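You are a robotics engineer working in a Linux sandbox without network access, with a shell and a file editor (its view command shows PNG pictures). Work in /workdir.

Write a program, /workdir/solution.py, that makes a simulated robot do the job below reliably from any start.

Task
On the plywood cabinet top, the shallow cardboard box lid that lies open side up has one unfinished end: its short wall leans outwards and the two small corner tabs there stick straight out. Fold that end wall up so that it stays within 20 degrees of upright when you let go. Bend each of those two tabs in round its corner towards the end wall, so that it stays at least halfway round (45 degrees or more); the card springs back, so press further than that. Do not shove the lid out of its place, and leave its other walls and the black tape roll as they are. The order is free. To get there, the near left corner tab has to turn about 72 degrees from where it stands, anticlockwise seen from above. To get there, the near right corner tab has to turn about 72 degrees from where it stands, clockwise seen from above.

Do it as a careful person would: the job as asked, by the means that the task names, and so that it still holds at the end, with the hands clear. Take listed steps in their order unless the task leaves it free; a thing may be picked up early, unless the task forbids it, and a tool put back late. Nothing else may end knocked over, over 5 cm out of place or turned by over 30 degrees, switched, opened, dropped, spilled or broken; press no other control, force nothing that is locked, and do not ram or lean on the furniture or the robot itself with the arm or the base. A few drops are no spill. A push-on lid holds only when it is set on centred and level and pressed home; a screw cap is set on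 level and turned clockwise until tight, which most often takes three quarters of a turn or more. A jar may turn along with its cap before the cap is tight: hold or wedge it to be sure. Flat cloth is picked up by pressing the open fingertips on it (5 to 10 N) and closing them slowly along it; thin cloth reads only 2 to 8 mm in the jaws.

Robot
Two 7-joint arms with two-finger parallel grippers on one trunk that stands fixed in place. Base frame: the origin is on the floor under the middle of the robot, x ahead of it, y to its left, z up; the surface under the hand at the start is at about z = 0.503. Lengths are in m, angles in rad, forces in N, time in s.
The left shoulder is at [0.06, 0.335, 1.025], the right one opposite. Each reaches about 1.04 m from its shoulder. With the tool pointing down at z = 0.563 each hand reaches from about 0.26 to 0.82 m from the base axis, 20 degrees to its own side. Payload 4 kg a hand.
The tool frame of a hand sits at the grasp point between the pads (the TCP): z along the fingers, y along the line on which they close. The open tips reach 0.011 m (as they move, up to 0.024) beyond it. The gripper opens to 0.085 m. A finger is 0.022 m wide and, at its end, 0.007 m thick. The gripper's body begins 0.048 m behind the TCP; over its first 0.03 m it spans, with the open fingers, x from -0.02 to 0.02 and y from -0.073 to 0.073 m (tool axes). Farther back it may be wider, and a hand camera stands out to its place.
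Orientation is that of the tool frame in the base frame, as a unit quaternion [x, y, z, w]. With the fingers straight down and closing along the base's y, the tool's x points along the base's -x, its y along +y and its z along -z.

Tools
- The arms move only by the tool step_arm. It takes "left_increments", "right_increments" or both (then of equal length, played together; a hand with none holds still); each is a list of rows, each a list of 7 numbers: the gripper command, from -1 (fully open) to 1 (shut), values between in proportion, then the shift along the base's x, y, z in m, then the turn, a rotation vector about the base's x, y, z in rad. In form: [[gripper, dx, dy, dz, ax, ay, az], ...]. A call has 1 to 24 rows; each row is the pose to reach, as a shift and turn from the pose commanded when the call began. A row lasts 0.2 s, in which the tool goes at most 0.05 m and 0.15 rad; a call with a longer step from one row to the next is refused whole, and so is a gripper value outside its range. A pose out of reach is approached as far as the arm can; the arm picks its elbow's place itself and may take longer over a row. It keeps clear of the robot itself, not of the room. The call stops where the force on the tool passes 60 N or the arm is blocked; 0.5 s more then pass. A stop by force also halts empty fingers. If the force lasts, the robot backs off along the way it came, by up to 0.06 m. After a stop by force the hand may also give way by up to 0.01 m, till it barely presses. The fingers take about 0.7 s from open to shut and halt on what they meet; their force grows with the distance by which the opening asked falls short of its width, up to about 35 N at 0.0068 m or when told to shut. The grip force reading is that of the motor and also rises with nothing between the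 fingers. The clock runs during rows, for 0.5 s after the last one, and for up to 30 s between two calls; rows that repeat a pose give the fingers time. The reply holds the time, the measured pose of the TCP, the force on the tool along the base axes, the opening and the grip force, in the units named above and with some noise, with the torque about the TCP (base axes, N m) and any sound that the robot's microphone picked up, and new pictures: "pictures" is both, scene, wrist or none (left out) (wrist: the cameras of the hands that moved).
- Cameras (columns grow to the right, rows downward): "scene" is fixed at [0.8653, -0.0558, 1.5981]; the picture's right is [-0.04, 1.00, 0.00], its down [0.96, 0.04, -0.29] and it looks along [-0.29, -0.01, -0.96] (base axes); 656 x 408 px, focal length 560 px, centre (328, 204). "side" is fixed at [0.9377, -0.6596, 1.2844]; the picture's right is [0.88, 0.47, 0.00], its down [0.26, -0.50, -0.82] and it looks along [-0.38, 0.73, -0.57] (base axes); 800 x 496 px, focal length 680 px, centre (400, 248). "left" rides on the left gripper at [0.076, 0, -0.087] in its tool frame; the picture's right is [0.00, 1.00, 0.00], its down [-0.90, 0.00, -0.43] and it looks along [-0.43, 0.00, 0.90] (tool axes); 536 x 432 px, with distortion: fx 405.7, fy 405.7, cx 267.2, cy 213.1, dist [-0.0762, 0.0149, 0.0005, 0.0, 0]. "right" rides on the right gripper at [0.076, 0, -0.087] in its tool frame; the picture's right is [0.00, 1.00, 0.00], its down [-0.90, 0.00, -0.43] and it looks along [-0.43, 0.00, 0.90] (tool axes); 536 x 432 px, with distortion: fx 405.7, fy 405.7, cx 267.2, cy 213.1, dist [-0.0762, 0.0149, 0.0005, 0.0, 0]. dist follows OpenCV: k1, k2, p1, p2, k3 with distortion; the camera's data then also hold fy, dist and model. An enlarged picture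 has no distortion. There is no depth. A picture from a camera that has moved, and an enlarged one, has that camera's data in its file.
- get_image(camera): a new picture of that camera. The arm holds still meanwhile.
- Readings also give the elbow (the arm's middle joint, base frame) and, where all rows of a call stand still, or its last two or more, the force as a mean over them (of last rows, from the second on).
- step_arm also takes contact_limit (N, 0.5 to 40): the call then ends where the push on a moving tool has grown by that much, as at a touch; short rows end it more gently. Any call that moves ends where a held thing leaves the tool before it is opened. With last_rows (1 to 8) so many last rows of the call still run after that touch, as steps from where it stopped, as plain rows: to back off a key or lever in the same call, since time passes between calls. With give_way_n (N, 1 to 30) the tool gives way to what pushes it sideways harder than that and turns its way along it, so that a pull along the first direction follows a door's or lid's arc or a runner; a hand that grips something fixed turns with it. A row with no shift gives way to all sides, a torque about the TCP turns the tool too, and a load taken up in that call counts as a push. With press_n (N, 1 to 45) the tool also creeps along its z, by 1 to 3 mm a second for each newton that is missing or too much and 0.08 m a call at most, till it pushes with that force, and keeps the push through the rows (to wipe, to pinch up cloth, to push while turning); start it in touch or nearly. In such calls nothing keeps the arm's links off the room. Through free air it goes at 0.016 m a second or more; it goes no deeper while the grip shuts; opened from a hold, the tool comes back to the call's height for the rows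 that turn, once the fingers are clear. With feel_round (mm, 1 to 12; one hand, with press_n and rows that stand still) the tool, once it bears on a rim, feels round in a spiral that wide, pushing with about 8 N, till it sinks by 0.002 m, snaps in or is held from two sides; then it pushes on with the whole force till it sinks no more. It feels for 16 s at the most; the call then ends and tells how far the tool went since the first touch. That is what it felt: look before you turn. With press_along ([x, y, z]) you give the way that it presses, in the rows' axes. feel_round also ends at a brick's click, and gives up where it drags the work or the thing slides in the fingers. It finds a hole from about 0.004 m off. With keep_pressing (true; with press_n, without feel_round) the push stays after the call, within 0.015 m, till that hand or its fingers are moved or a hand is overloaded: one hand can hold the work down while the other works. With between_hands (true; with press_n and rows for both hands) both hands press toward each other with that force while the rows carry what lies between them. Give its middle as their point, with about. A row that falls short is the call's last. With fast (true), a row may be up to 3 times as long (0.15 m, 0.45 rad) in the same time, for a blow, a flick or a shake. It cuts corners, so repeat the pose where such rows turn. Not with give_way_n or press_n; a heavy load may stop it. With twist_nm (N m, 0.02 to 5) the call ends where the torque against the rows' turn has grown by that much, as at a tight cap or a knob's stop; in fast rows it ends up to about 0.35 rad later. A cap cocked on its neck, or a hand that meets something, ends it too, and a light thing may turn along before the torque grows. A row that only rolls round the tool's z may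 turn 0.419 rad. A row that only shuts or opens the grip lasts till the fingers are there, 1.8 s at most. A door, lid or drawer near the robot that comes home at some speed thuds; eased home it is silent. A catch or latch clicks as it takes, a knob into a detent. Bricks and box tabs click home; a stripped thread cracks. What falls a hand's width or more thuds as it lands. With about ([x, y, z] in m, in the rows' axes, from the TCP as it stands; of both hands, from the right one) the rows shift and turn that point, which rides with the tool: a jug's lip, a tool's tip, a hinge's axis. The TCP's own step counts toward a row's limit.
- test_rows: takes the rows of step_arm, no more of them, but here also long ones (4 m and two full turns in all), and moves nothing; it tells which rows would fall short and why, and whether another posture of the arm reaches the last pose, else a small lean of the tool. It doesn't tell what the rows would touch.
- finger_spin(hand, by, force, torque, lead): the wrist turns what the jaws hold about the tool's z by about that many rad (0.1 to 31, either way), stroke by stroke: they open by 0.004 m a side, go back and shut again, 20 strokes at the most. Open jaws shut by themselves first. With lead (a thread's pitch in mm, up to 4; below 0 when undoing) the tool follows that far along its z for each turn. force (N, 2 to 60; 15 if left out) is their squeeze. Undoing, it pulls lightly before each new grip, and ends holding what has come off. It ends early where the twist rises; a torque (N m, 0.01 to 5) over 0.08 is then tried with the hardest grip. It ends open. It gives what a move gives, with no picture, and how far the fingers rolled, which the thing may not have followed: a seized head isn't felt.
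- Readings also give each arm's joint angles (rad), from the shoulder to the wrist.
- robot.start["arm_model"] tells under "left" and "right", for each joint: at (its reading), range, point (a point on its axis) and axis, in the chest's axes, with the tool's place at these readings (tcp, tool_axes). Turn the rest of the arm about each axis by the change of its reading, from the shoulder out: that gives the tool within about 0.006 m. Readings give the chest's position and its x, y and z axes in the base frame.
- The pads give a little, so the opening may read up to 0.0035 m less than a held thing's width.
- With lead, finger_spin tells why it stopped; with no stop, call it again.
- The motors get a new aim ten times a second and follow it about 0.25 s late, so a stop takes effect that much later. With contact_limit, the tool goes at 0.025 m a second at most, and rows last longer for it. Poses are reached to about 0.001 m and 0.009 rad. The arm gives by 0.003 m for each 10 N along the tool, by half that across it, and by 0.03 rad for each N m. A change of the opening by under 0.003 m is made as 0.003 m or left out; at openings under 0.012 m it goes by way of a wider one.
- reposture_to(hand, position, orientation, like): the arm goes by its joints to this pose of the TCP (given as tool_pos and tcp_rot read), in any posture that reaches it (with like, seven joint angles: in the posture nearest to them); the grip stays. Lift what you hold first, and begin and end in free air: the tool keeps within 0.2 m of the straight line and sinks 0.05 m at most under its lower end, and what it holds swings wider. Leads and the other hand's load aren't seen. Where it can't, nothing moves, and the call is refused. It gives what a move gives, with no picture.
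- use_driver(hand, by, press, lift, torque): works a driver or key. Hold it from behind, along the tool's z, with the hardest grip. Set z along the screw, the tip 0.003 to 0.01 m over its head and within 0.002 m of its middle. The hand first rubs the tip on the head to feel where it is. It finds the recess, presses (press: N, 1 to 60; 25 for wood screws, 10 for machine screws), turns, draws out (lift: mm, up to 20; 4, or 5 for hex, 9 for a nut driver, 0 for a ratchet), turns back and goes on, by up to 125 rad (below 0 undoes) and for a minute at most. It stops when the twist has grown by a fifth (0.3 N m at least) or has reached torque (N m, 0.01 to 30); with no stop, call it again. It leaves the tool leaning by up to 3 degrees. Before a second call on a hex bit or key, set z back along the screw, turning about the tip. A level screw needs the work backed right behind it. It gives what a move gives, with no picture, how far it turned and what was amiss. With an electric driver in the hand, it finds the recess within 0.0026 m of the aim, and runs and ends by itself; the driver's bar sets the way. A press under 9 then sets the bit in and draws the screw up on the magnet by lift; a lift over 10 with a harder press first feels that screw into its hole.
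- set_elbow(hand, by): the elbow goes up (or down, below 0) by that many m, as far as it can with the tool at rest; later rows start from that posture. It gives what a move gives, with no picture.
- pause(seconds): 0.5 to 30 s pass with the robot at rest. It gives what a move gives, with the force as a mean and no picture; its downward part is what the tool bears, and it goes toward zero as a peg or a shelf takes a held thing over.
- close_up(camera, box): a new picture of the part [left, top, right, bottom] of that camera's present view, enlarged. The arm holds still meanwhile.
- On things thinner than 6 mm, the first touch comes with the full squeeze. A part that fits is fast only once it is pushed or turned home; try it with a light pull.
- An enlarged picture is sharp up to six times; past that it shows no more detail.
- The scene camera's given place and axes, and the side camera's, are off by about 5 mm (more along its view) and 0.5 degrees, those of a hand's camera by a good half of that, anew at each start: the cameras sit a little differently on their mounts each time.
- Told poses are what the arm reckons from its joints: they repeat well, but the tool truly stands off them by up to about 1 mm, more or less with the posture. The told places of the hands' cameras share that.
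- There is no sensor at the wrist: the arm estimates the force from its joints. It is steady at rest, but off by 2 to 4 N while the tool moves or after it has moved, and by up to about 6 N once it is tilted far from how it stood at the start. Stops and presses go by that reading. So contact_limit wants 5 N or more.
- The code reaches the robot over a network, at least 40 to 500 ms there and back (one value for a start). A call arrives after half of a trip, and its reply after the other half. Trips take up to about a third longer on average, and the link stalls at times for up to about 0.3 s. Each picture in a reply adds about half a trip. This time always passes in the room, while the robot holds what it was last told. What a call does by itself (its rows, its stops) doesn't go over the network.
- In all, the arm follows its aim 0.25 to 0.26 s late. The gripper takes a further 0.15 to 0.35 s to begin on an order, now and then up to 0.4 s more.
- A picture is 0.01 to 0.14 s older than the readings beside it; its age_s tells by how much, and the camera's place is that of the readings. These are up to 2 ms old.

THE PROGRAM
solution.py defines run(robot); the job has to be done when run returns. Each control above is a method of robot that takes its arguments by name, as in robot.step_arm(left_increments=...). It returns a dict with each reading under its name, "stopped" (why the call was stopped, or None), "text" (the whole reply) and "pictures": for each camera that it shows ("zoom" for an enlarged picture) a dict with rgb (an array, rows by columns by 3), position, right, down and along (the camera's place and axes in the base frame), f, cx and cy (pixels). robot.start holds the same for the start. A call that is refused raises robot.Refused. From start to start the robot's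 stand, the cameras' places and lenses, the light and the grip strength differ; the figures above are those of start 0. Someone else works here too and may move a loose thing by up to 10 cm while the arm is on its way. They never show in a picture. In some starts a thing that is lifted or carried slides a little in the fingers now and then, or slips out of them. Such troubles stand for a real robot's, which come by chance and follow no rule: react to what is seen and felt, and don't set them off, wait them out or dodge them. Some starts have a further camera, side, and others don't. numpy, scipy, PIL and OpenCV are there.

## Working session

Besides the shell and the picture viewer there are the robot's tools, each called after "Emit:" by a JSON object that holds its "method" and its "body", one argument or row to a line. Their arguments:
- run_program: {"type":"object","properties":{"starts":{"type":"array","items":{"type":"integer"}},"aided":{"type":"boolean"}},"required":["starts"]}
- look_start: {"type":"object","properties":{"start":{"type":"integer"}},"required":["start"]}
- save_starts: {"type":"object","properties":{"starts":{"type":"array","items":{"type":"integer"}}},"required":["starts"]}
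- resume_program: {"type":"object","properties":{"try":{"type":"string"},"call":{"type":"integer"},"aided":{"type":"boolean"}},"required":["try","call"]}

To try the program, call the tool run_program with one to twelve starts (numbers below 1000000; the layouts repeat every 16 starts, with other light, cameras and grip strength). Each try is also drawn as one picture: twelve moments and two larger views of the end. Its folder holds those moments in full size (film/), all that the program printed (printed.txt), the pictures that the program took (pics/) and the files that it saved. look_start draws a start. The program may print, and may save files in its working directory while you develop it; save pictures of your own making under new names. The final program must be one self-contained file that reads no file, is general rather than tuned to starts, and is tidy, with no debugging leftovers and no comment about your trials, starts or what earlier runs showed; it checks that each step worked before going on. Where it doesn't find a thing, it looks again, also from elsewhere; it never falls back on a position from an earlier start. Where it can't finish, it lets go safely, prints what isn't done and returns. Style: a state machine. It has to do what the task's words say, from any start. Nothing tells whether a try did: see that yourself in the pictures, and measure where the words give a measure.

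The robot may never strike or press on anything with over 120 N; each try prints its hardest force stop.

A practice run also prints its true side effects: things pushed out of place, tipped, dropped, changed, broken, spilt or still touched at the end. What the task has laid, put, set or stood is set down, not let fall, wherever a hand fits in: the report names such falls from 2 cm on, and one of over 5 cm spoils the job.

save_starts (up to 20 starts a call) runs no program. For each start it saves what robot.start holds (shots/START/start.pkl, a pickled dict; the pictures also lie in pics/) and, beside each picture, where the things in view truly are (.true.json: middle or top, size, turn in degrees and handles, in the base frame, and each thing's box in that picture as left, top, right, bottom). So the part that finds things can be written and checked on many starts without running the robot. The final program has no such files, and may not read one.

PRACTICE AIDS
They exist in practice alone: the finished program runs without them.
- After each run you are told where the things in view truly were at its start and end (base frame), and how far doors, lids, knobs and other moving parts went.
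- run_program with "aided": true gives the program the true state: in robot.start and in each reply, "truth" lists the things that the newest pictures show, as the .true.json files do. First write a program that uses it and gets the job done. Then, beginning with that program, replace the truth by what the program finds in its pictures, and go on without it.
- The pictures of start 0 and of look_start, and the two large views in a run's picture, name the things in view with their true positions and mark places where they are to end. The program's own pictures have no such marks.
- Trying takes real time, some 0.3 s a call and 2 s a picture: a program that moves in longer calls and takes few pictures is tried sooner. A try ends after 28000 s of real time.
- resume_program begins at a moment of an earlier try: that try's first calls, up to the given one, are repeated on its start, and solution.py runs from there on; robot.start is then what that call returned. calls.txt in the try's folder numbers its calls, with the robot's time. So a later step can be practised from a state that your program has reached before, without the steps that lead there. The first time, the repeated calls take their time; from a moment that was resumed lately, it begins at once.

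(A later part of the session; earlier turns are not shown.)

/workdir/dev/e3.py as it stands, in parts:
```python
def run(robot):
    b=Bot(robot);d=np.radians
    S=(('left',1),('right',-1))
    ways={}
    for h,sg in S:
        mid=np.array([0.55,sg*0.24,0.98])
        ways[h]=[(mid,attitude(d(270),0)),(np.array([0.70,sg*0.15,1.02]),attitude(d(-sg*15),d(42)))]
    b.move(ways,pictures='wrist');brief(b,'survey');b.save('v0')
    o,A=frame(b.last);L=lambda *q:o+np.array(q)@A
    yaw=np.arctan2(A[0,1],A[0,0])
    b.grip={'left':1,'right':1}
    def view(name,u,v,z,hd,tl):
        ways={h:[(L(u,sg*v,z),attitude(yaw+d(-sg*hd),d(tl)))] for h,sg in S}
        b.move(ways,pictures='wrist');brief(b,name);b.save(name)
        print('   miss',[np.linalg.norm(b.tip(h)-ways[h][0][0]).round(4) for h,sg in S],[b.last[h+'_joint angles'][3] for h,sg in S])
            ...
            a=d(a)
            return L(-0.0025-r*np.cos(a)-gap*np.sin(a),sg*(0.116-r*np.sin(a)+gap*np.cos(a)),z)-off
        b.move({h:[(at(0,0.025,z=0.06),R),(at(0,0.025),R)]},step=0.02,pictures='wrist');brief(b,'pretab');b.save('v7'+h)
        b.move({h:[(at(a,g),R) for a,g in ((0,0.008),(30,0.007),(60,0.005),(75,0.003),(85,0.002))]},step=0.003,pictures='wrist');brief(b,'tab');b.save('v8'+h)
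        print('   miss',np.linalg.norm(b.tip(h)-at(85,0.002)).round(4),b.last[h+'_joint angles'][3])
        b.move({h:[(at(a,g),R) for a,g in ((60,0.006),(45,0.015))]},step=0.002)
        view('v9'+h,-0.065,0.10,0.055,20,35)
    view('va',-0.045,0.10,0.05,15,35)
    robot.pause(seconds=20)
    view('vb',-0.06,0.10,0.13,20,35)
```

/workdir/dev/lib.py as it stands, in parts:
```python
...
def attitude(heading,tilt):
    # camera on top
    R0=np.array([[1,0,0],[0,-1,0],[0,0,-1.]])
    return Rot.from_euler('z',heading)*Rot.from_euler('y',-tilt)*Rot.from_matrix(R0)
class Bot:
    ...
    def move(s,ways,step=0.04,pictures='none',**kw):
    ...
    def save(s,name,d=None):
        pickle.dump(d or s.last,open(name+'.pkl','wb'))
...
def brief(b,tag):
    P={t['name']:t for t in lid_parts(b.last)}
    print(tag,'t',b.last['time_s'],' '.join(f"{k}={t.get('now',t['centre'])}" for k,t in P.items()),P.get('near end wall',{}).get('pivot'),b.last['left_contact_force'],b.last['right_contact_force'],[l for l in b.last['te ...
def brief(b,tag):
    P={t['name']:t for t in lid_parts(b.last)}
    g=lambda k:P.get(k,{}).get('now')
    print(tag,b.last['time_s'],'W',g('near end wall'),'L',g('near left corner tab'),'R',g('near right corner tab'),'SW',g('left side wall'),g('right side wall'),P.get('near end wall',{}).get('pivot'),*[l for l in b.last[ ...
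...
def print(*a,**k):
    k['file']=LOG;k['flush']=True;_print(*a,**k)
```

Emit:
{"method": "run_program", "body": {
  "starts": [0,5,8,12],
  "aided": true
}}

```text
start 0: the program ran to its end; ended at 69 s after 20 calls; force stops 0; side effects: none; picture: runs/004_start0/film.png
truly, at the start (base frame, m): near end wall middle [0.794, -0.129, 0.737], turned to 42.1 degrees (shut 90.0, open 0.0); near left corner tab middle [0.802, -0.014, 0.741], turned to 3.0 degrees (shut 92.0, open 0.0); near right corner tab middle [0.781, -0.244, 0.741], turned to 3.0 degrees (shut 92.0, open 0.0); near left corner tab middle [0.476, 0.38, 0.733], turned to 0.0 degrees (shut 92.0, open 0.0); near left corner tab middle [0.477, 0.377, 0.729], turned to -0.0 degrees (shut 92.0, open 0.0); near left corner tab middle [0.476, 0.378, 0.726], turned to -0.0 degrees (shut 92.0, open 0.0); near left corner tab middle [0.473, 0.382, 0.724], turned to 0.0 degrees (shut 92.0, open 0.0); left side wall middle [0.642, 0.368, 0.734], turned to -8.5 degrees (shut 90.0, open 0.0); vent fan rotor middle [0.718, -0.127, 0.668], turned to 0.0 degrees (shut 0.0, open 360.0); left side wall middle [0.641, 0.364, 0.726], turned to -0.0 degrees (shut 90.0, open 0.0); left side wall middle [0.643, 0.367, 0.729], turned to -0.0 degrees (shut 90.0, open 0.0); left side wall middle [0.639, 0.368, 0.724], turned to -0.0 degrees (shut 90.0, open 0.0); wooden turn catch middle [0.417, 0.111, 0.644], turned to -0.0 degrees (shut 0.0, open 90.0); potted seedling middle [0.623, -0.401, 0.6], turned -97.0 degrees; right side wall middle [0.954, -0.26, 0.742], turned to 82.4 degrees (shut 90.0, open 0.0); far left corner tab middle [0.805, 0.361, 0.743], turned to -46.0 degrees (shut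 92.0, open 0.0)
truly, at the end (base frame, m): near end wall middle [0.807, -0.13, 0.742], turned to 88.7 degrees (shut 90.0, open 0.0); near left corner tab middle [0.808, -0.025, 0.741], turned to 59.7 degrees (shut 92.0, open 0.0); near right corner tab middle [0.789, -0.234, 0.741], turned to 59.5 degrees (shut 92.0, open 0.0); vent fan rotor middle [0.718, -0.127, 0.668], turned to 0.0 degrees (shut 0.0, open 360.0); near left corner tab middle [0.913, 0.122, 0.742], turned to 89.2 degrees (shut 92.0, open 0.0); duct tape middle [0.934, -0.141, 0.749], turned -97.0 degrees; near right corner tab middle [0.923, 0.127, 0.746], turned to 89.2 degrees (shut 92.0, open 0.0); left side wall middle [0.975, -0.029, 0.742], turned to 82.4 degrees (shut 90.0, open 0.0); right side wall middle [0.955, -0.26, 0.742], turned to 82.4 degrees (shut 90.0, open 0.0); upturned empty lid middle [0.965, -0.144, 0.724], turned -95.0 degrees; near end wall middle [1.015, 0.107, 0.742], turned to 89.2 degrees (shut 90.0, open 0.0); near end wall middle [1.018, 0.114, 0.744], turned to 89.5 degrees (shut 90.0, open 0.0); left side wall middle [0.927, 0.283, 0.742], turned to 82.4 degrees (shut 90.0, open 0.0); potted seedling middle [0.623, -0.401, 0.6], turned -97.0 degrees; potted mint middle [0.845, -0.413, 0.573], turned -97.0 degrees; far left corner tab middle [0.808, 0.354, 0.726], turned to -0.0 degrees (shut 92.0, open 0.0)
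truly, parts that move: near end wall turns from 90 (shut) to 0 (open) degrees: 42.1 at the start, 42.1 to 42.1 on the way, 42.1 at the end; near left corner tab turns from 92 (shut) to 0 (open) degrees: 3 at the start, 3 to 3 on the way, 3 at the end; near right corner tab turns from 92 (shut) to 0 (open) degrees: 3 at the start, 3 to 3 on the way, 3 at the end; near left corner tab turns from 92 (shut) to 0 (open) degrees: 0 at the start, 0 to 0 on the way, 0 at the end; near left corner tab turns from 92 (shut) to 0 (open) degrees: -0 at the start, -0 to -0 on the way, -0 at the end; near left corner tab turns from 92 (shut) to 0 (open) degrees: -0 at the start, -0 to -0 on the way, -0 at the end; near left corner tab turns from 92 (shut) to 0 (open) degrees: 0 at the start, 0 to 0 on the way, 0 at the end; left side wall turns from 90 (shut) to 0 (open) degrees: -8.5 at the start, -8.5 to -8.5 on the way, -8.5 at the end

start 5: the program ran to its end; ended at 75 s after 20 calls; force stops 0; side effects: none; picture: runs/004_start5/film.png
truly, at the start (base frame, m): near end wall middle [0.737, -0.145, 0.725], turned to 42.1 degrees (shut 90.0, open 0.0); near left corner tab middle [0.744, -0.03, 0.729], turned to 3.0 degrees (shut 92.0, open 0.0); near right corner tab middle [0.725, -0.26, 0.729], turned to 3.0 degrees (shut 92.0, open 0.0); left side wall middle [0.581, 0.35, 0.721], turned to -8.5 degrees (shut 90.0, open 0.0); left side wall middle [0.58, 0.346, 0.714], turned to -0.0 degrees (shut 90.0, open 0.0); left side wall middle [0.582, 0.349, 0.716], turned to -0.0 degrees (shut 90.0, open 0.0); left side wall middle [0.577, 0.35, 0.712], turned to -0.0 degrees (shut 90.0, open 0.0); near left corner tab middle [0.415, 0.361,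 0.721], turned to 0.0 degrees (shut 92.0, open 0.0); near left corner tab middle [0.415, 0.358, 0.716], turned to -0.0 degrees (shut 92.0, open 0.0); wooden turn catch middle [0.358, 0.092, 0.632], turned to -0.0 degrees (shut 0.0, open 90.0); far left corner tab middle [0.743, 0.345, 0.731], turned to -46.0 degrees (shut 92.0, open 0.0); far left corner tab middle [0.746, 0.338, 0.714], turned to -0.0 degrees (shut 92.0, open 0.0); far left corner tab middle [0.748, 0.344, 0.716], turned to -0.0 degrees (shut 92.0, open 0.0); near left corner tab middle [0.854, 0.107, 0.729], turned to 89.2 degrees (shut 92.0, open 0.0); near right corner tab middle [0.864, 0.112, 0.734], turned to 89.2 degrees (shut 92.0, open 0.0); vent fan rotor middle [0.661, -0.143, 0.656], turned to 0.0 degrees (shut 0.0, open 360.0)
truly, at the end (base frame, m): near end wall middle [0.75, -0.146, 0.73], turned to 88.7 degrees (shut 90.0, open 0.0); near left corner tab middle [0.75, -0.041, 0.729], turned to 60.1 degrees (shut 92.0, open 0.0); near right corner tab middle [0.733, -0.25, 0.729], turned to 59.8 degrees (shut 92.0, open 0.0); vent fan rotor middle [0.661, -0.143, 0.656], turned to 0.0 degrees (shut 0.0, open 360.0); near left corner tab middle [0.854, 0.107, 0.729], turned to 89.2 degrees (shut 92.0, open 0.0); duct tape middle [0.877, -0.155, 0.737], turned -97.0 degrees; near right corner tab middle [0.864, 0.112, 0.734], turned to 89.2 degrees (shut 92.0, open 0.0); left side wall middle [0.917, -0.043, 0.729], turned to 82.4 degrees (shut 90.0, open 0.0); right side wall middle [0.899, -0.275, 0.729], turned to 82.4 degrees (shut 90.0, open 0.0); upturned empty lid middle [0.908, -0.159, 0.712], turned -95.0 degrees; near end wall middle [0.956, 0.093, 0.729], turned to 89.2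 degrees (shut 90.0, open 0.0); near end wall middle [0.959, 0.1, 0.732], turned to 89.5 degrees (shut 90.0, open 0.0); left side wall middle [0.866, 0.268, 0.729], turned to 82.4 degrees (shut 90.0, open 0.0); potted seedling middle [0.568, -0.418, 0.587], turned -96.0 degrees; potted mint middle [0.791, -0.429, 0.56], turned -96.0 degrees; far left corner tab middle [0.746, 0.338, 0.714], turned to -0.0 degrees (shut 92.0, open 0.0)
truly, parts that move: near end wall turns from 90 (shut) to 0 (open) degrees: 42.1 at the start, 42.1 to 42.1 on the way, 42.1 at the end; near left corner tab turns from 92 (shut) to 0 (open) degrees: 3 at the start, 3 to 3 on the way, 3 at the end; near right corner tab turns from 92 (shut) to 0 (open) degrees: 3 at the start, 3 to 3 on the way, 3 at the end; left side wall turns from 90 (shut) to 0 (open) degrees: -8.5 at the start, -8.5 to -8.5 on the way, -8.5 at the end; left side wall turns from 90 (shut) to 0 (open) degrees: -0 at the start, -0 to -0 on the way, -0 at the end; left side wall turns from 90 (shut) to 0 (open) degrees: -0 at the start, -0 to -0 on the way, -0 at the end; left side wall turns from 90 (shut) to 0 (open) degrees: -0 at the start, -0 to -0 on the way, -0 at the end; near left corner tab turns from 92 (shut) to 0 (open) degrees: 0 at the start, 0 to 0 on the way, 0 at the end

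start 8: the program crashed; ended at 3 s after 2 calls; force stops 0; side effects: none; picture: runs/004_start8/film.png
truly, at the start (base frame, m): near end wall middle [0.749, -0.001, 0.733], turned to 42.1 degrees (shut 90.0, open 0.0); near left corner tab middle [0.733, 0.114, 0.737], turned to 3.0 degrees (shut 92.0, open 0.0); near right corner tab middle [0.76, -0.116, 0.737], turned to 3.0 degrees (shut 92.0, open 0.0); left side wall middle [0.5, 0.455, 0.73], turned to -8.5 degrees (shut 90.0, open 0.0); left side wall middle [0.5, 0.451, 0.723], turned to -0.0 degrees (shut 90.0, open 0.0); left side wall middle [0.501, 0.455, 0.725], turned to -0.0 degrees (shut 90.0, open 0.0); left side wall middle [0.496, 0.454, 0.72], turned to -0.0 degrees (shut 90.0, open 0.0); vent fan rotor middle [0.674, -0.014, 0.664], turned to 0.0 degrees (shut 0.0, open 360.0); far left corner tab middle [0.66, 0.482, 0.739], turned to -46.0 degrees (shut 92.0, open 0.0); near left corner tab middle [0.814, 0.27, 0.738], turned to 89.2 degrees (shut 92.0, open 0.0); far left corner tab middle [0.664, 0.475, 0.723], turned to -0.0 degrees (shut 92.0, open 0.0); far left corner tab middle [0.665, 0.482, 0.725], turned to -0.0 degrees (shut 92.0, open 0.0); near right corner tab middle [0.824, 0.276, 0.742], turned to 89.2 degrees (shut 92.0, open 0.0); near left corner tab middle [0.335, 0.434, 0.73], turned to 0.0 degrees (shut 92.0, open 0.0); wooden turn catch middle [0.331, 0.158, 0.64], turned to -0.0 degrees (shut 0.0, open 90.0); potted seedling middle [0.636, -0.301, 0.596], turned -85.0 degrees
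truly, at the end (base frame, m): near end wall middle [0.749, -0.001, 0.733], turned to 42.1 degrees (shut 90.0, open 0.0); near left corner tab middle [0.733, 0.114, 0.737], turned to 3.0 degrees (shut 92.0, open 0.0); near right corner tab middle [0.76, -0.116, 0.737], turned to 3.0 degrees (shut 92.0, open 0.0); left side wall middle [0.5, 0.455, 0.73], turned to -8.5 degrees (shut 90.0, open 0.0); left side wall middle [0.5, 0.451, 0.723], turned to -0.0 degrees (shut 90.0, open 0.0); left side wall middle [0.501, 0.455, 0.725], turned to -0.0 degrees (shut 90.0, open 0.0); left side wall middle [0.496, 0.454, 0.72], turned to -0.0 degrees (shut 90.0, open 0.0); far left corner tab middle [0.66, 0.482, 0.739], turned to -46.0 degrees (shut 92.0, open 0.0); near left corner tab middle [0.814, 0.27, 0.738], turned to 89.2 degrees (shut 92.0, open 0.0); near right corner tab middle [0.824, 0.276, 0.742], turned to 89.2 degrees (shut 92.0, open 0.0); far left corner tab middle [0.664, 0.475, 0.723], turned to -0.0 degrees (shut 92.0, open 0.0); far left corner tab middle [0.665, 0.482, 0.725], turned to -0.0 degrees (shut 92.0, open 0.0); near left corner tab middle [0.335, 0.434, 0.73], turned to 0.0 degrees (shut 92.0, open 0.0); near left corner tab middle [0.336, 0.431, 0.725], turned to -0.0 degrees (shut 92.0, open 0.0); near left corner tab middle [0.334, 0.431, 0.723], turned to -0.0 degrees (shut 92.0, open 0.0); vent fan rotor middle [0.674, -0.014, 0.664], turned to 0.0 degrees (shut 0.0, open 360.0)
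truly, parts that move: near end wall turns from 90 (shut) to 0 (open) degrees: 42.1 at the start, 42.1 to 42.1 on the way, 42.1 at the end; near left corner tab turns from 92 (shut) to 0 (open) degrees: 3 at the start, 3 to 3 on the way, 3 at the end; near right corner tab turns from 92 (shut) to 0 (open) degrees: 3 at the start, 3 to 3 on the way, 3 at the end; left side wall turns from 90 (shut) to 0 (open) degrees: -8.5 at the start, -8.5 to -8.5 on the way, -8.5 at the end; left side wall turns from 90 (shut) to 0 (open) degrees: -0 at the start, -0 to -0 on the way, -0 at the end; left side wall turns from 90 (shut) to 0 (open) degrees: -0 at the start, -0 to -0 on the way, -0 at the end; left side wall turns from 90 (shut) to 0 (open) degrees: -0 at the start, -0 to -0 on the way, -0 at the end; vent fan rotor turns from 0 (shut) to 360 (open) degrees: 0 at the start, 0 to 0 on the way, 0 at the end
Traceback (most recent call last):
  File "solution.py", line 77, in run
    b.move(ways,pictures='wrist');brief(b,'survey');b.save('v0')
    ~~~~~~^^^^^^^^^^^^^^^^^^^^^^^
  File "solution.py", line 35, in move
    s.last=s.r.step_arm(pictures=pictures if i+24>=n else 'none',**a,**kw)
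           ~~~~~~~~~~~~^^^^^^^^^^^^^^^^^^^^^^^^^^^^^^^^^^^^^^^^^^^^^^^^^^^
Refused: row 1 steps farther than a row can; nothing moved

start 12: the program crashed; ended at 3 s after 2 calls; force stops 0; side effects: none; picture: runs/004_start12/film.png
truly, at the start (base frame, m): near end wall middle [0.805, 0.036, 0.724], turned to 42.1 degrees (shut 90.0, open 0.0); near left corner tab middle [0.79, 0.151, 0.728], turned to 3.0 degrees (shut 92.0, open 0.0); near right corner tab middle [0.813, -0.079, 0.728], turned to 3.0 degrees (shut 92.0, open 0.0); left side wall middle [0.562, 0.496, 0.721], turned to -8.5 degrees (shut 90.0, open 0.0); left side wall middle [0.562, 0.492, 0.713], turned to -0.0 degrees (shut 90.0, open 0.0); left side wall middle [0.564, 0.495, 0.715], turned to -0.0 degrees (shut 90.0, open 0.0); left side wall middle [0.559, 0.495, 0.711], turned to -0.0 degrees (shut 90.0, open 0.0); far left corner tab middle [0.723, 0.52, 0.73], turned to -46.0 degrees (shut 92.0, open 0.0); far left corner tab middle [0.727, 0.513, 0.713], turned to -0.0 degrees (shut 92.0, open 0.0); far left corner tab middle [0.728, 0.52, 0.715], turned to -0.0 degrees (shut 92.0, open 0.0); near left corner tab middle [0.874, 0.305, 0.728], turned to 89.2 degrees (shut 92.0, open 0.0); near right corner tab middle [0.884, 0.311, 0.733], turned to 89.2 degrees (shut 92.0, open 0.0); left side wall middle [0.858, 0.466, 0.728], turned to 82.4 degrees (shut 90.0, open 0.0); right side wall middle [0.865, 0.464, 0.731], turned to 89.5 degrees (shut 90.0, open 0.0); flat tray blank middle [0.546, 0.623, 0.718], turned 97.0 degrees; vent fan rotor middle [0.729, 0.024, 0.655], turned to 0.0 degrees (shut 0.0, open 360.0)
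truly, at the end (base frame, m): near end wall middle [0.805, 0.036, 0.724], turned to 42.1 degrees (shut 90.0, open 0.0); near left corner tab middle [0.79, 0.151, 0.728], turned to 3.0 degrees (shut 92.0, open 0.0); near right corner tab middle [0.813, -0.079, 0.728], turned to 3.0 degrees (shut 92.0, open 0.0); left side wall middle [0.562, 0.496, 0.721], turned to -8.5 degrees (shut 90.0, open 0.0); left side wall middle [0.562, 0.492, 0.713], turned to -0.0 degrees (shut 90.0, open 0.0); left side wall middle [0.564, 0.495, 0.715], turned to -0.0 degrees (shut 90.0, open 0.0); near left corner tab middle [0.397, 0.477, 0.72], turned to 0.0 degrees (shut 92.0, open 0.0); near left corner tab middle [0.398, 0.475, 0.715], turned to -0.0 degrees (shut 92.0, open 0.0); near left corner tab middle [0.397, 0.475, 0.713], turned to -0.0 degrees (shut 92.0, open 0.0); near left corner tab middle [0.393, 0.478, 0.711], turned to 0.0 degrees (shut 92.0, open 0.0); wooden turn catch middle [0.389, 0.202, 0.631], turned to -0.0 degrees (shut 0.0, open 90.0); far left corner tab middle [0.723, 0.52, 0.73], turned to -46.0 degrees (shut 92.0, open 0.0); near left corner tab middle [0.874, 0.305, 0.728], turned to 89.2 degrees (shut 92.0, open 0.0); far left corner tab middle [0.727, 0.513, 0.713], turned to -0.0 degrees (shut 92.0, open 0.0); near right corner tab middle [0.884, 0.311, 0.733], turned to 89.2 degrees (shut 92.0, open 0.0); far left corner tab middle [0.728, 0.52, 0.715], turned to -0.0 degrees (shut 92.0, open 0.0)
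truly, parts that move: near end wall turns from 90 (shut) to 0 (open) degrees: 42.1 at the start, 42.1 to 42.1 on the way, 42.1 at the end; near left corner tab turns from 92 (shut) to 0 (open) degrees: 3 at the start, 3 to 3 on the way, 3 at the end; near right corner tab turns from 92 (shut) to 0 (open) degrees: 3 at the start, 3 to 3 on the way, 3 at the end; left side wall turns from 90 (shut) to 0 (open) degrees: -8.5 at the start, -8.5 to -8.5 on the way, -8.5 at the end; left side wall turns from 90 (shut) to 0 (open) degrees: -0 at the start, -0 to -0 on the way, -0 at the end; left side wall turns from 90 (shut) to 0 (open) degrees: -0 at the start, -0 to -0 on the way, -0 at the end; left side wall turns from 90 (shut) to 0 (open) degrees: -0 at the start, -0 to -0 on the way, -0 at the end; far left corner tab turns from 92 (shut) to 0 (open) degrees: -46 at the start, -46 to -46 on the way, -46 at the end
Traceback (most recent call last):
  File "solution.py", line 77, in run
    b.move(ways,pictures='wrist');brief(b,'survey');b.save('v0')
    ~~~~~~^^^^^^^^^^^^^^^^^^^^^^^
  File "solution.py", line 35, in move
    s.last=s.r.step_arm(pictures=pictures if i+24>=n else 'none',**a,**kw)
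           ~~~~~~~~~~~~^^^^^^^^^^^^^^^^^^^^^^^^^^^^^^^^^^^^^^^^^^^^^^^^^^^
Refused: row 1 steps farther than a row can; nothing moved
```

```bash
cd /workdir; for s in 0 5 8 12; do echo == $s; cat runs/004_start$s/log.txt | sed 's/np.float64//g'; done; python3 -c "
import pickle
for s in range(16):
    d=pickle.load(open(f'shots/{s}/start.pkl','rb'));print(s,d['left_joint angles'],d['right_joint angles'])"
```

```text
== 0
survey 6.5 W 42.1 L 3.0 R 3.0 SW None 82.4 [0.807, -0.13, 0.725]
v1 9.1 W 42.1 L 3.0 R 3.0 SW 82.4 82.4 [0.807, -0.13, 0.725]
   miss [(0.0002), (0.0003)] [1.824, 2.018]
v2 11.6 W 42.1 L 3.0 R 3.0 SW 82.4 82.4 [0.807, -0.13, 0.725]
   miss [(0.0004), (0.0016)] [1.248, 1.642]
v3 12.8 W 42.1 L 3.0 R 3.0 SW 82.4 82.4 [0.807, -0.13, 0.725]
   miss [(0.0006), (0.0016)] [1.312, 1.696]
prewall 15.9 W 42.1 L 3.0 R 3.0 SW 82.4 82.4 [0.807, -0.13, 0.725]
wall 20.1 W 103.5 L 3.0 R 3.0 SW 82.4 82.4 [0.807, -0.13, 0.724] heard: thud
v6 24.0 W 89.4 L 3.0 R 3.0 SW 82.4 82.4 [0.807, -0.13, 0.724]
   miss [(0.0014), (0.0009)] [1.314, 1.7]
pretab 25.8 W 89.4 L 3.0 R 3.0 SW 82.4 82.4 [0.807, -0.13, 0.724]
tab 30.6 W 89.0 L 79.9 R 3.0 SW 82.4 82.4 [0.808, -0.13, 0.724]
   miss 0.0009 1.087
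v9left 35.1 W 89.0 L 59.8 R 3.0 SW 82.4 82.4 [0.808, -0.13, 0.724]
   miss [(0.0004), (0.0009)] [1.307, 1.698]
pretab 36.9 W 89.0 L 59.8 R 3.0 SW 82.4 82.4 [0.808, -0.13, 0.724]
tab 41.4 W 88.8 L 59.7 R 81.6 SW 82.4 82.4 [0.808, -0.13, 0.724]
   miss 0.0005 1.511
v9right 45.9 W 88.7 L 59.7 R 59.5 SW 82.4 82.4 [0.808, -0.13, 0.724]
   miss [(0.0002), (0.0005)] [1.316, 1.695]
va 47.0 W 88.7 L 59.7 R 59.5 SW 82.4 82.4 [0.808, -0.13, 0.724]
   miss [(0.001), (0.0004)] [1.218, 1.628]
vb 69.2 W 88.7 L 59.7 R 59.5 SW 82.4 82.4 [0.808, -0.13, 0.724]
   miss [(0.0009), (0.0005)] [1.253, 1.644]
== 5
survey 6.8 W 42.1 L 3.0 R 3.0 SW None None [0.75, -0.146, 0.713]
v1 9.4 W 42.1 L 3.0 R 3.0 SW 82.4 82.4 [0.75, -0.146, 0.713]
   miss [(0.0008), (0.0011)] [2.0, 2.173]
v2 11.6 W 42.1 L 3.0 R 3.0 SW 82.4 82.4 [0.75, -0.146, 0.713]
   miss [(0.0007), (0.001)] [1.454, 1.847]
v3 13.3 W 42.1 L 3.0 R 3.0 SW 82.4 82.4 [0.75, -0.146, 0.713]
   miss [(0.0011), (0.0008)] [1.497, 1.902]
prewall 16.1 W 42.1 L 3.0 R 3.0 SW 82.4 82.4 [0.75, -0.146, 0.713]
wall 20.7 W 100.1 L 3.0 R 3.0 SW 82.4 82.4 [0.75, -0.146, 0.712] heard: thud
v6 25.7 W 89.4 L 3.0 R 3.0 SW 82.4 82.4 [0.75, -0.146, 0.712]
   miss [(0.0021), (0.0002)] [1.501, 1.902]
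pretab 28.5 W 89.4 L 3.0 R 3.0 SW 82.4 82.4 [0.75, -0.146, 0.712]
tab 33.3 W 89.0 L 78.5 R 3.0 SW 82.4 82.4 [0.751, -0.146, 0.712]
   miss 0.0006 1.299
v9left 38.2 W 88.9 L 60.4 R 3.0 SW 82.4 82.4 [0.751, -0.146, 0.712]
   miss [(0.0005), (0.0001)] [1.506, 1.899]
pretab 40.3 W 88.9 L 60.4 R 3.0 SW 82.4 82.4 [0.751, -0.146, 0.712]
tab 45.1 W 88.8 L 60.1 R 82.9 SW 82.4 82.4 [0.751, -0.146, 0.712]
   miss 0.0005 1.733
v9right 50.3 W 88.7 L 60.1 R 59.8 SW 82.4 82.4 [0.751, -0.146, 0.712]
   miss [(0.0005), (0.0007)] [1.503, 1.908]
va 51.7 W 88.7 L 60.1 R 59.8 SW 82.4 82.4 [0.751, -0.146, 0.712]
   miss [(0.0008), (0.0009)] [1.403, 1.84]
vb 74.3 W 88.7 L 60.1 R 59.8 SW 82.4 82.4 [0.751, -0.146, 0.712]
   miss [(0.0012), (0.0005)] [1.463, 1.85]
== 8
== 12
0 [-0.044, 0.576, -0.674, 1.417, 0.363, 1.276, 2.485] [0.567, 0.85, 1.136, 1.388, -0.766, 1.382, -2.567]
1 [-0.257, 0.792, -0.841, 1.375, 0.597, 1.234, 2.512] [-0.101, 0.562, -0.752, 1.386, 0.382, 1.342, 2.482]
2 [-0.068, 0.599, -0.703, 1.461, 0.396, 1.227, 2.459] [0.346, 0.665, 0.857, 1.545, -0.529, 1.178, -2.529]
3 [-0.333, 0.784, -0.97, 1.347, 0.642, 1.337, 2.499] [-0.246, 0.717, -0.86, 1.41, 0.552, 1.262, 2.485]
4 [-0.323, 0.784, -0.969, 1.337, 0.641, 1.346, 2.499] [0.653, 0.606, 1.134, 1.529, -0.555, 1.361, -2.613]
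5 [0.058, 0.616, -0.621, 1.351, 0.358, 1.285, 2.45] [0.592, 0.529, 1.127, 1.646, -0.494, 1.285, -2.517]
6 [-0.333, 0.534, -0.942, 1.489, 0.436, 1.339, 2.501] [-0.394, 0.799, -1.068, 1.356, 0.695, 1.381, 2.477]
7 [-0.152, 0.492, -0.689, 1.459, 0.318, 1.304, 2.58] [-0.365, 0.504, -0.92, 1.522, 0.407, 1.319, 2.545]
8 [-0.29, 0.642, -0.817, 1.501, 0.485, 1.21, 2.539] [-0.162, 0.763, -0.707, 1.339, 0.499, 1.22, 2.567]
9 [0.154, 0.663, -0.548, 1.33, 0.346, 1.243, 2.423] [-0.485, 0.557, -1.089, 1.567, 0.503, 1.326, 2.477]
10 [0.08, 0.576, -0.545, 1.351, 0.297, 1.295, 2.51] [-0.36, 0.817, -1.056, 1.342, 0.703, 1.375, 2.457]
11 [0.012, 0.567, -0.639, 1.333, 0.335, 1.347, 2.496] [0.454, 0.611, 1.012, 1.395, -0.515, 1.414, -2.59]
12 [-0.374, 0.836, -0.869, 1.388, 0.649, 1.215, 2.587] [-0.403, 0.845, -1.021, 1.459, 0.737, 1.25, 2.442]
13 [-0.187, 0.478, -0.681, 1.515, 0.309, 1.258, 2.606] [-0.506, 0.766, -1.068, 1.354, 0.665, 1.398, 2.595]
14 [-0.089, 0.618, -0.726, 1.497, 0.428, 1.189, 2.436] [-0.654, 0.834, -1.382, 1.433, 0.817, 1.524, 2.456]
15 [-0.187, 0.449, -0.642, 1.522, 0.278, 1.262, 2.648] [-0.36, 0.576, -0.972, 1.562, 0.492, 1.267, 2.454]
```

View /workdir/runs/004_start8/film.png

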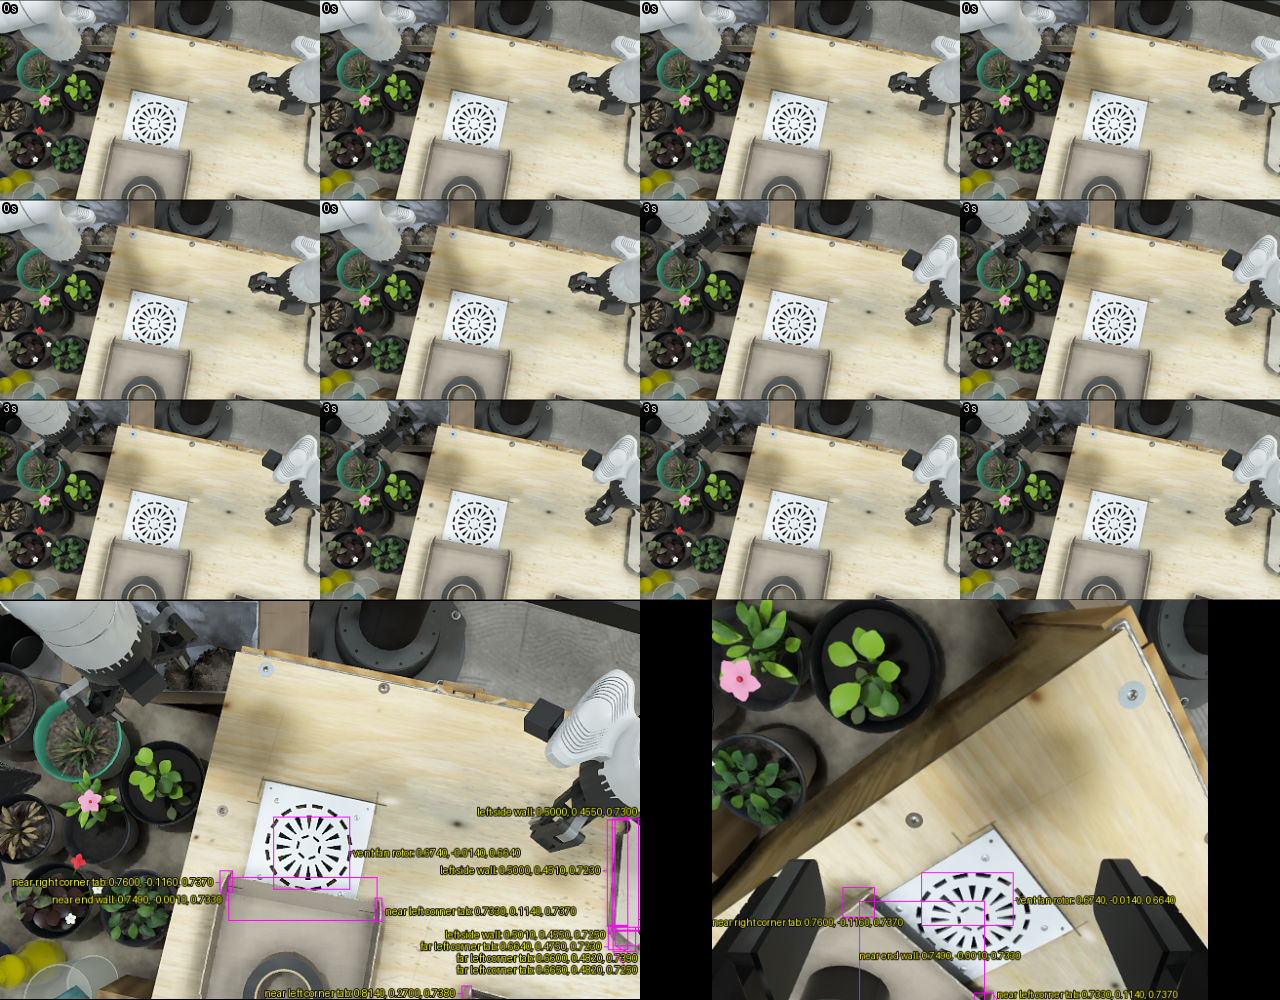

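```bash
cd /workdir && python3 - <<'E'
s=open('dev/e3.py').read()
s=s.replace("""        ways[h]=[(mid,attitude(d(270),0))""","""        m=robot.start['arm_model'][h];way=-np.sign(m['at'][6]*m['axis'][6][2])
        ways[h]=[(mid,attitude(d(180+90*way),0))""")
s=s.replace("""b.move(ways,pictures='wrist');brief(b,'survey');b.save('v0')""","""b.move(ways,pictures='wrist');brief(b,'survey');b.save('v0');print(b.last['left_joint angles'],b.last['right_joint angles'])""")
s=s.replace("    robot.pause(seconds=20)\n","    print(b.last['left_joint angles'],b.last['right_joint angles'])\n")
open('dev/e3.py','w').write(s)
E
cat dev/lib.py dev/e3.py > solution.py
```

```text
(no output)
```

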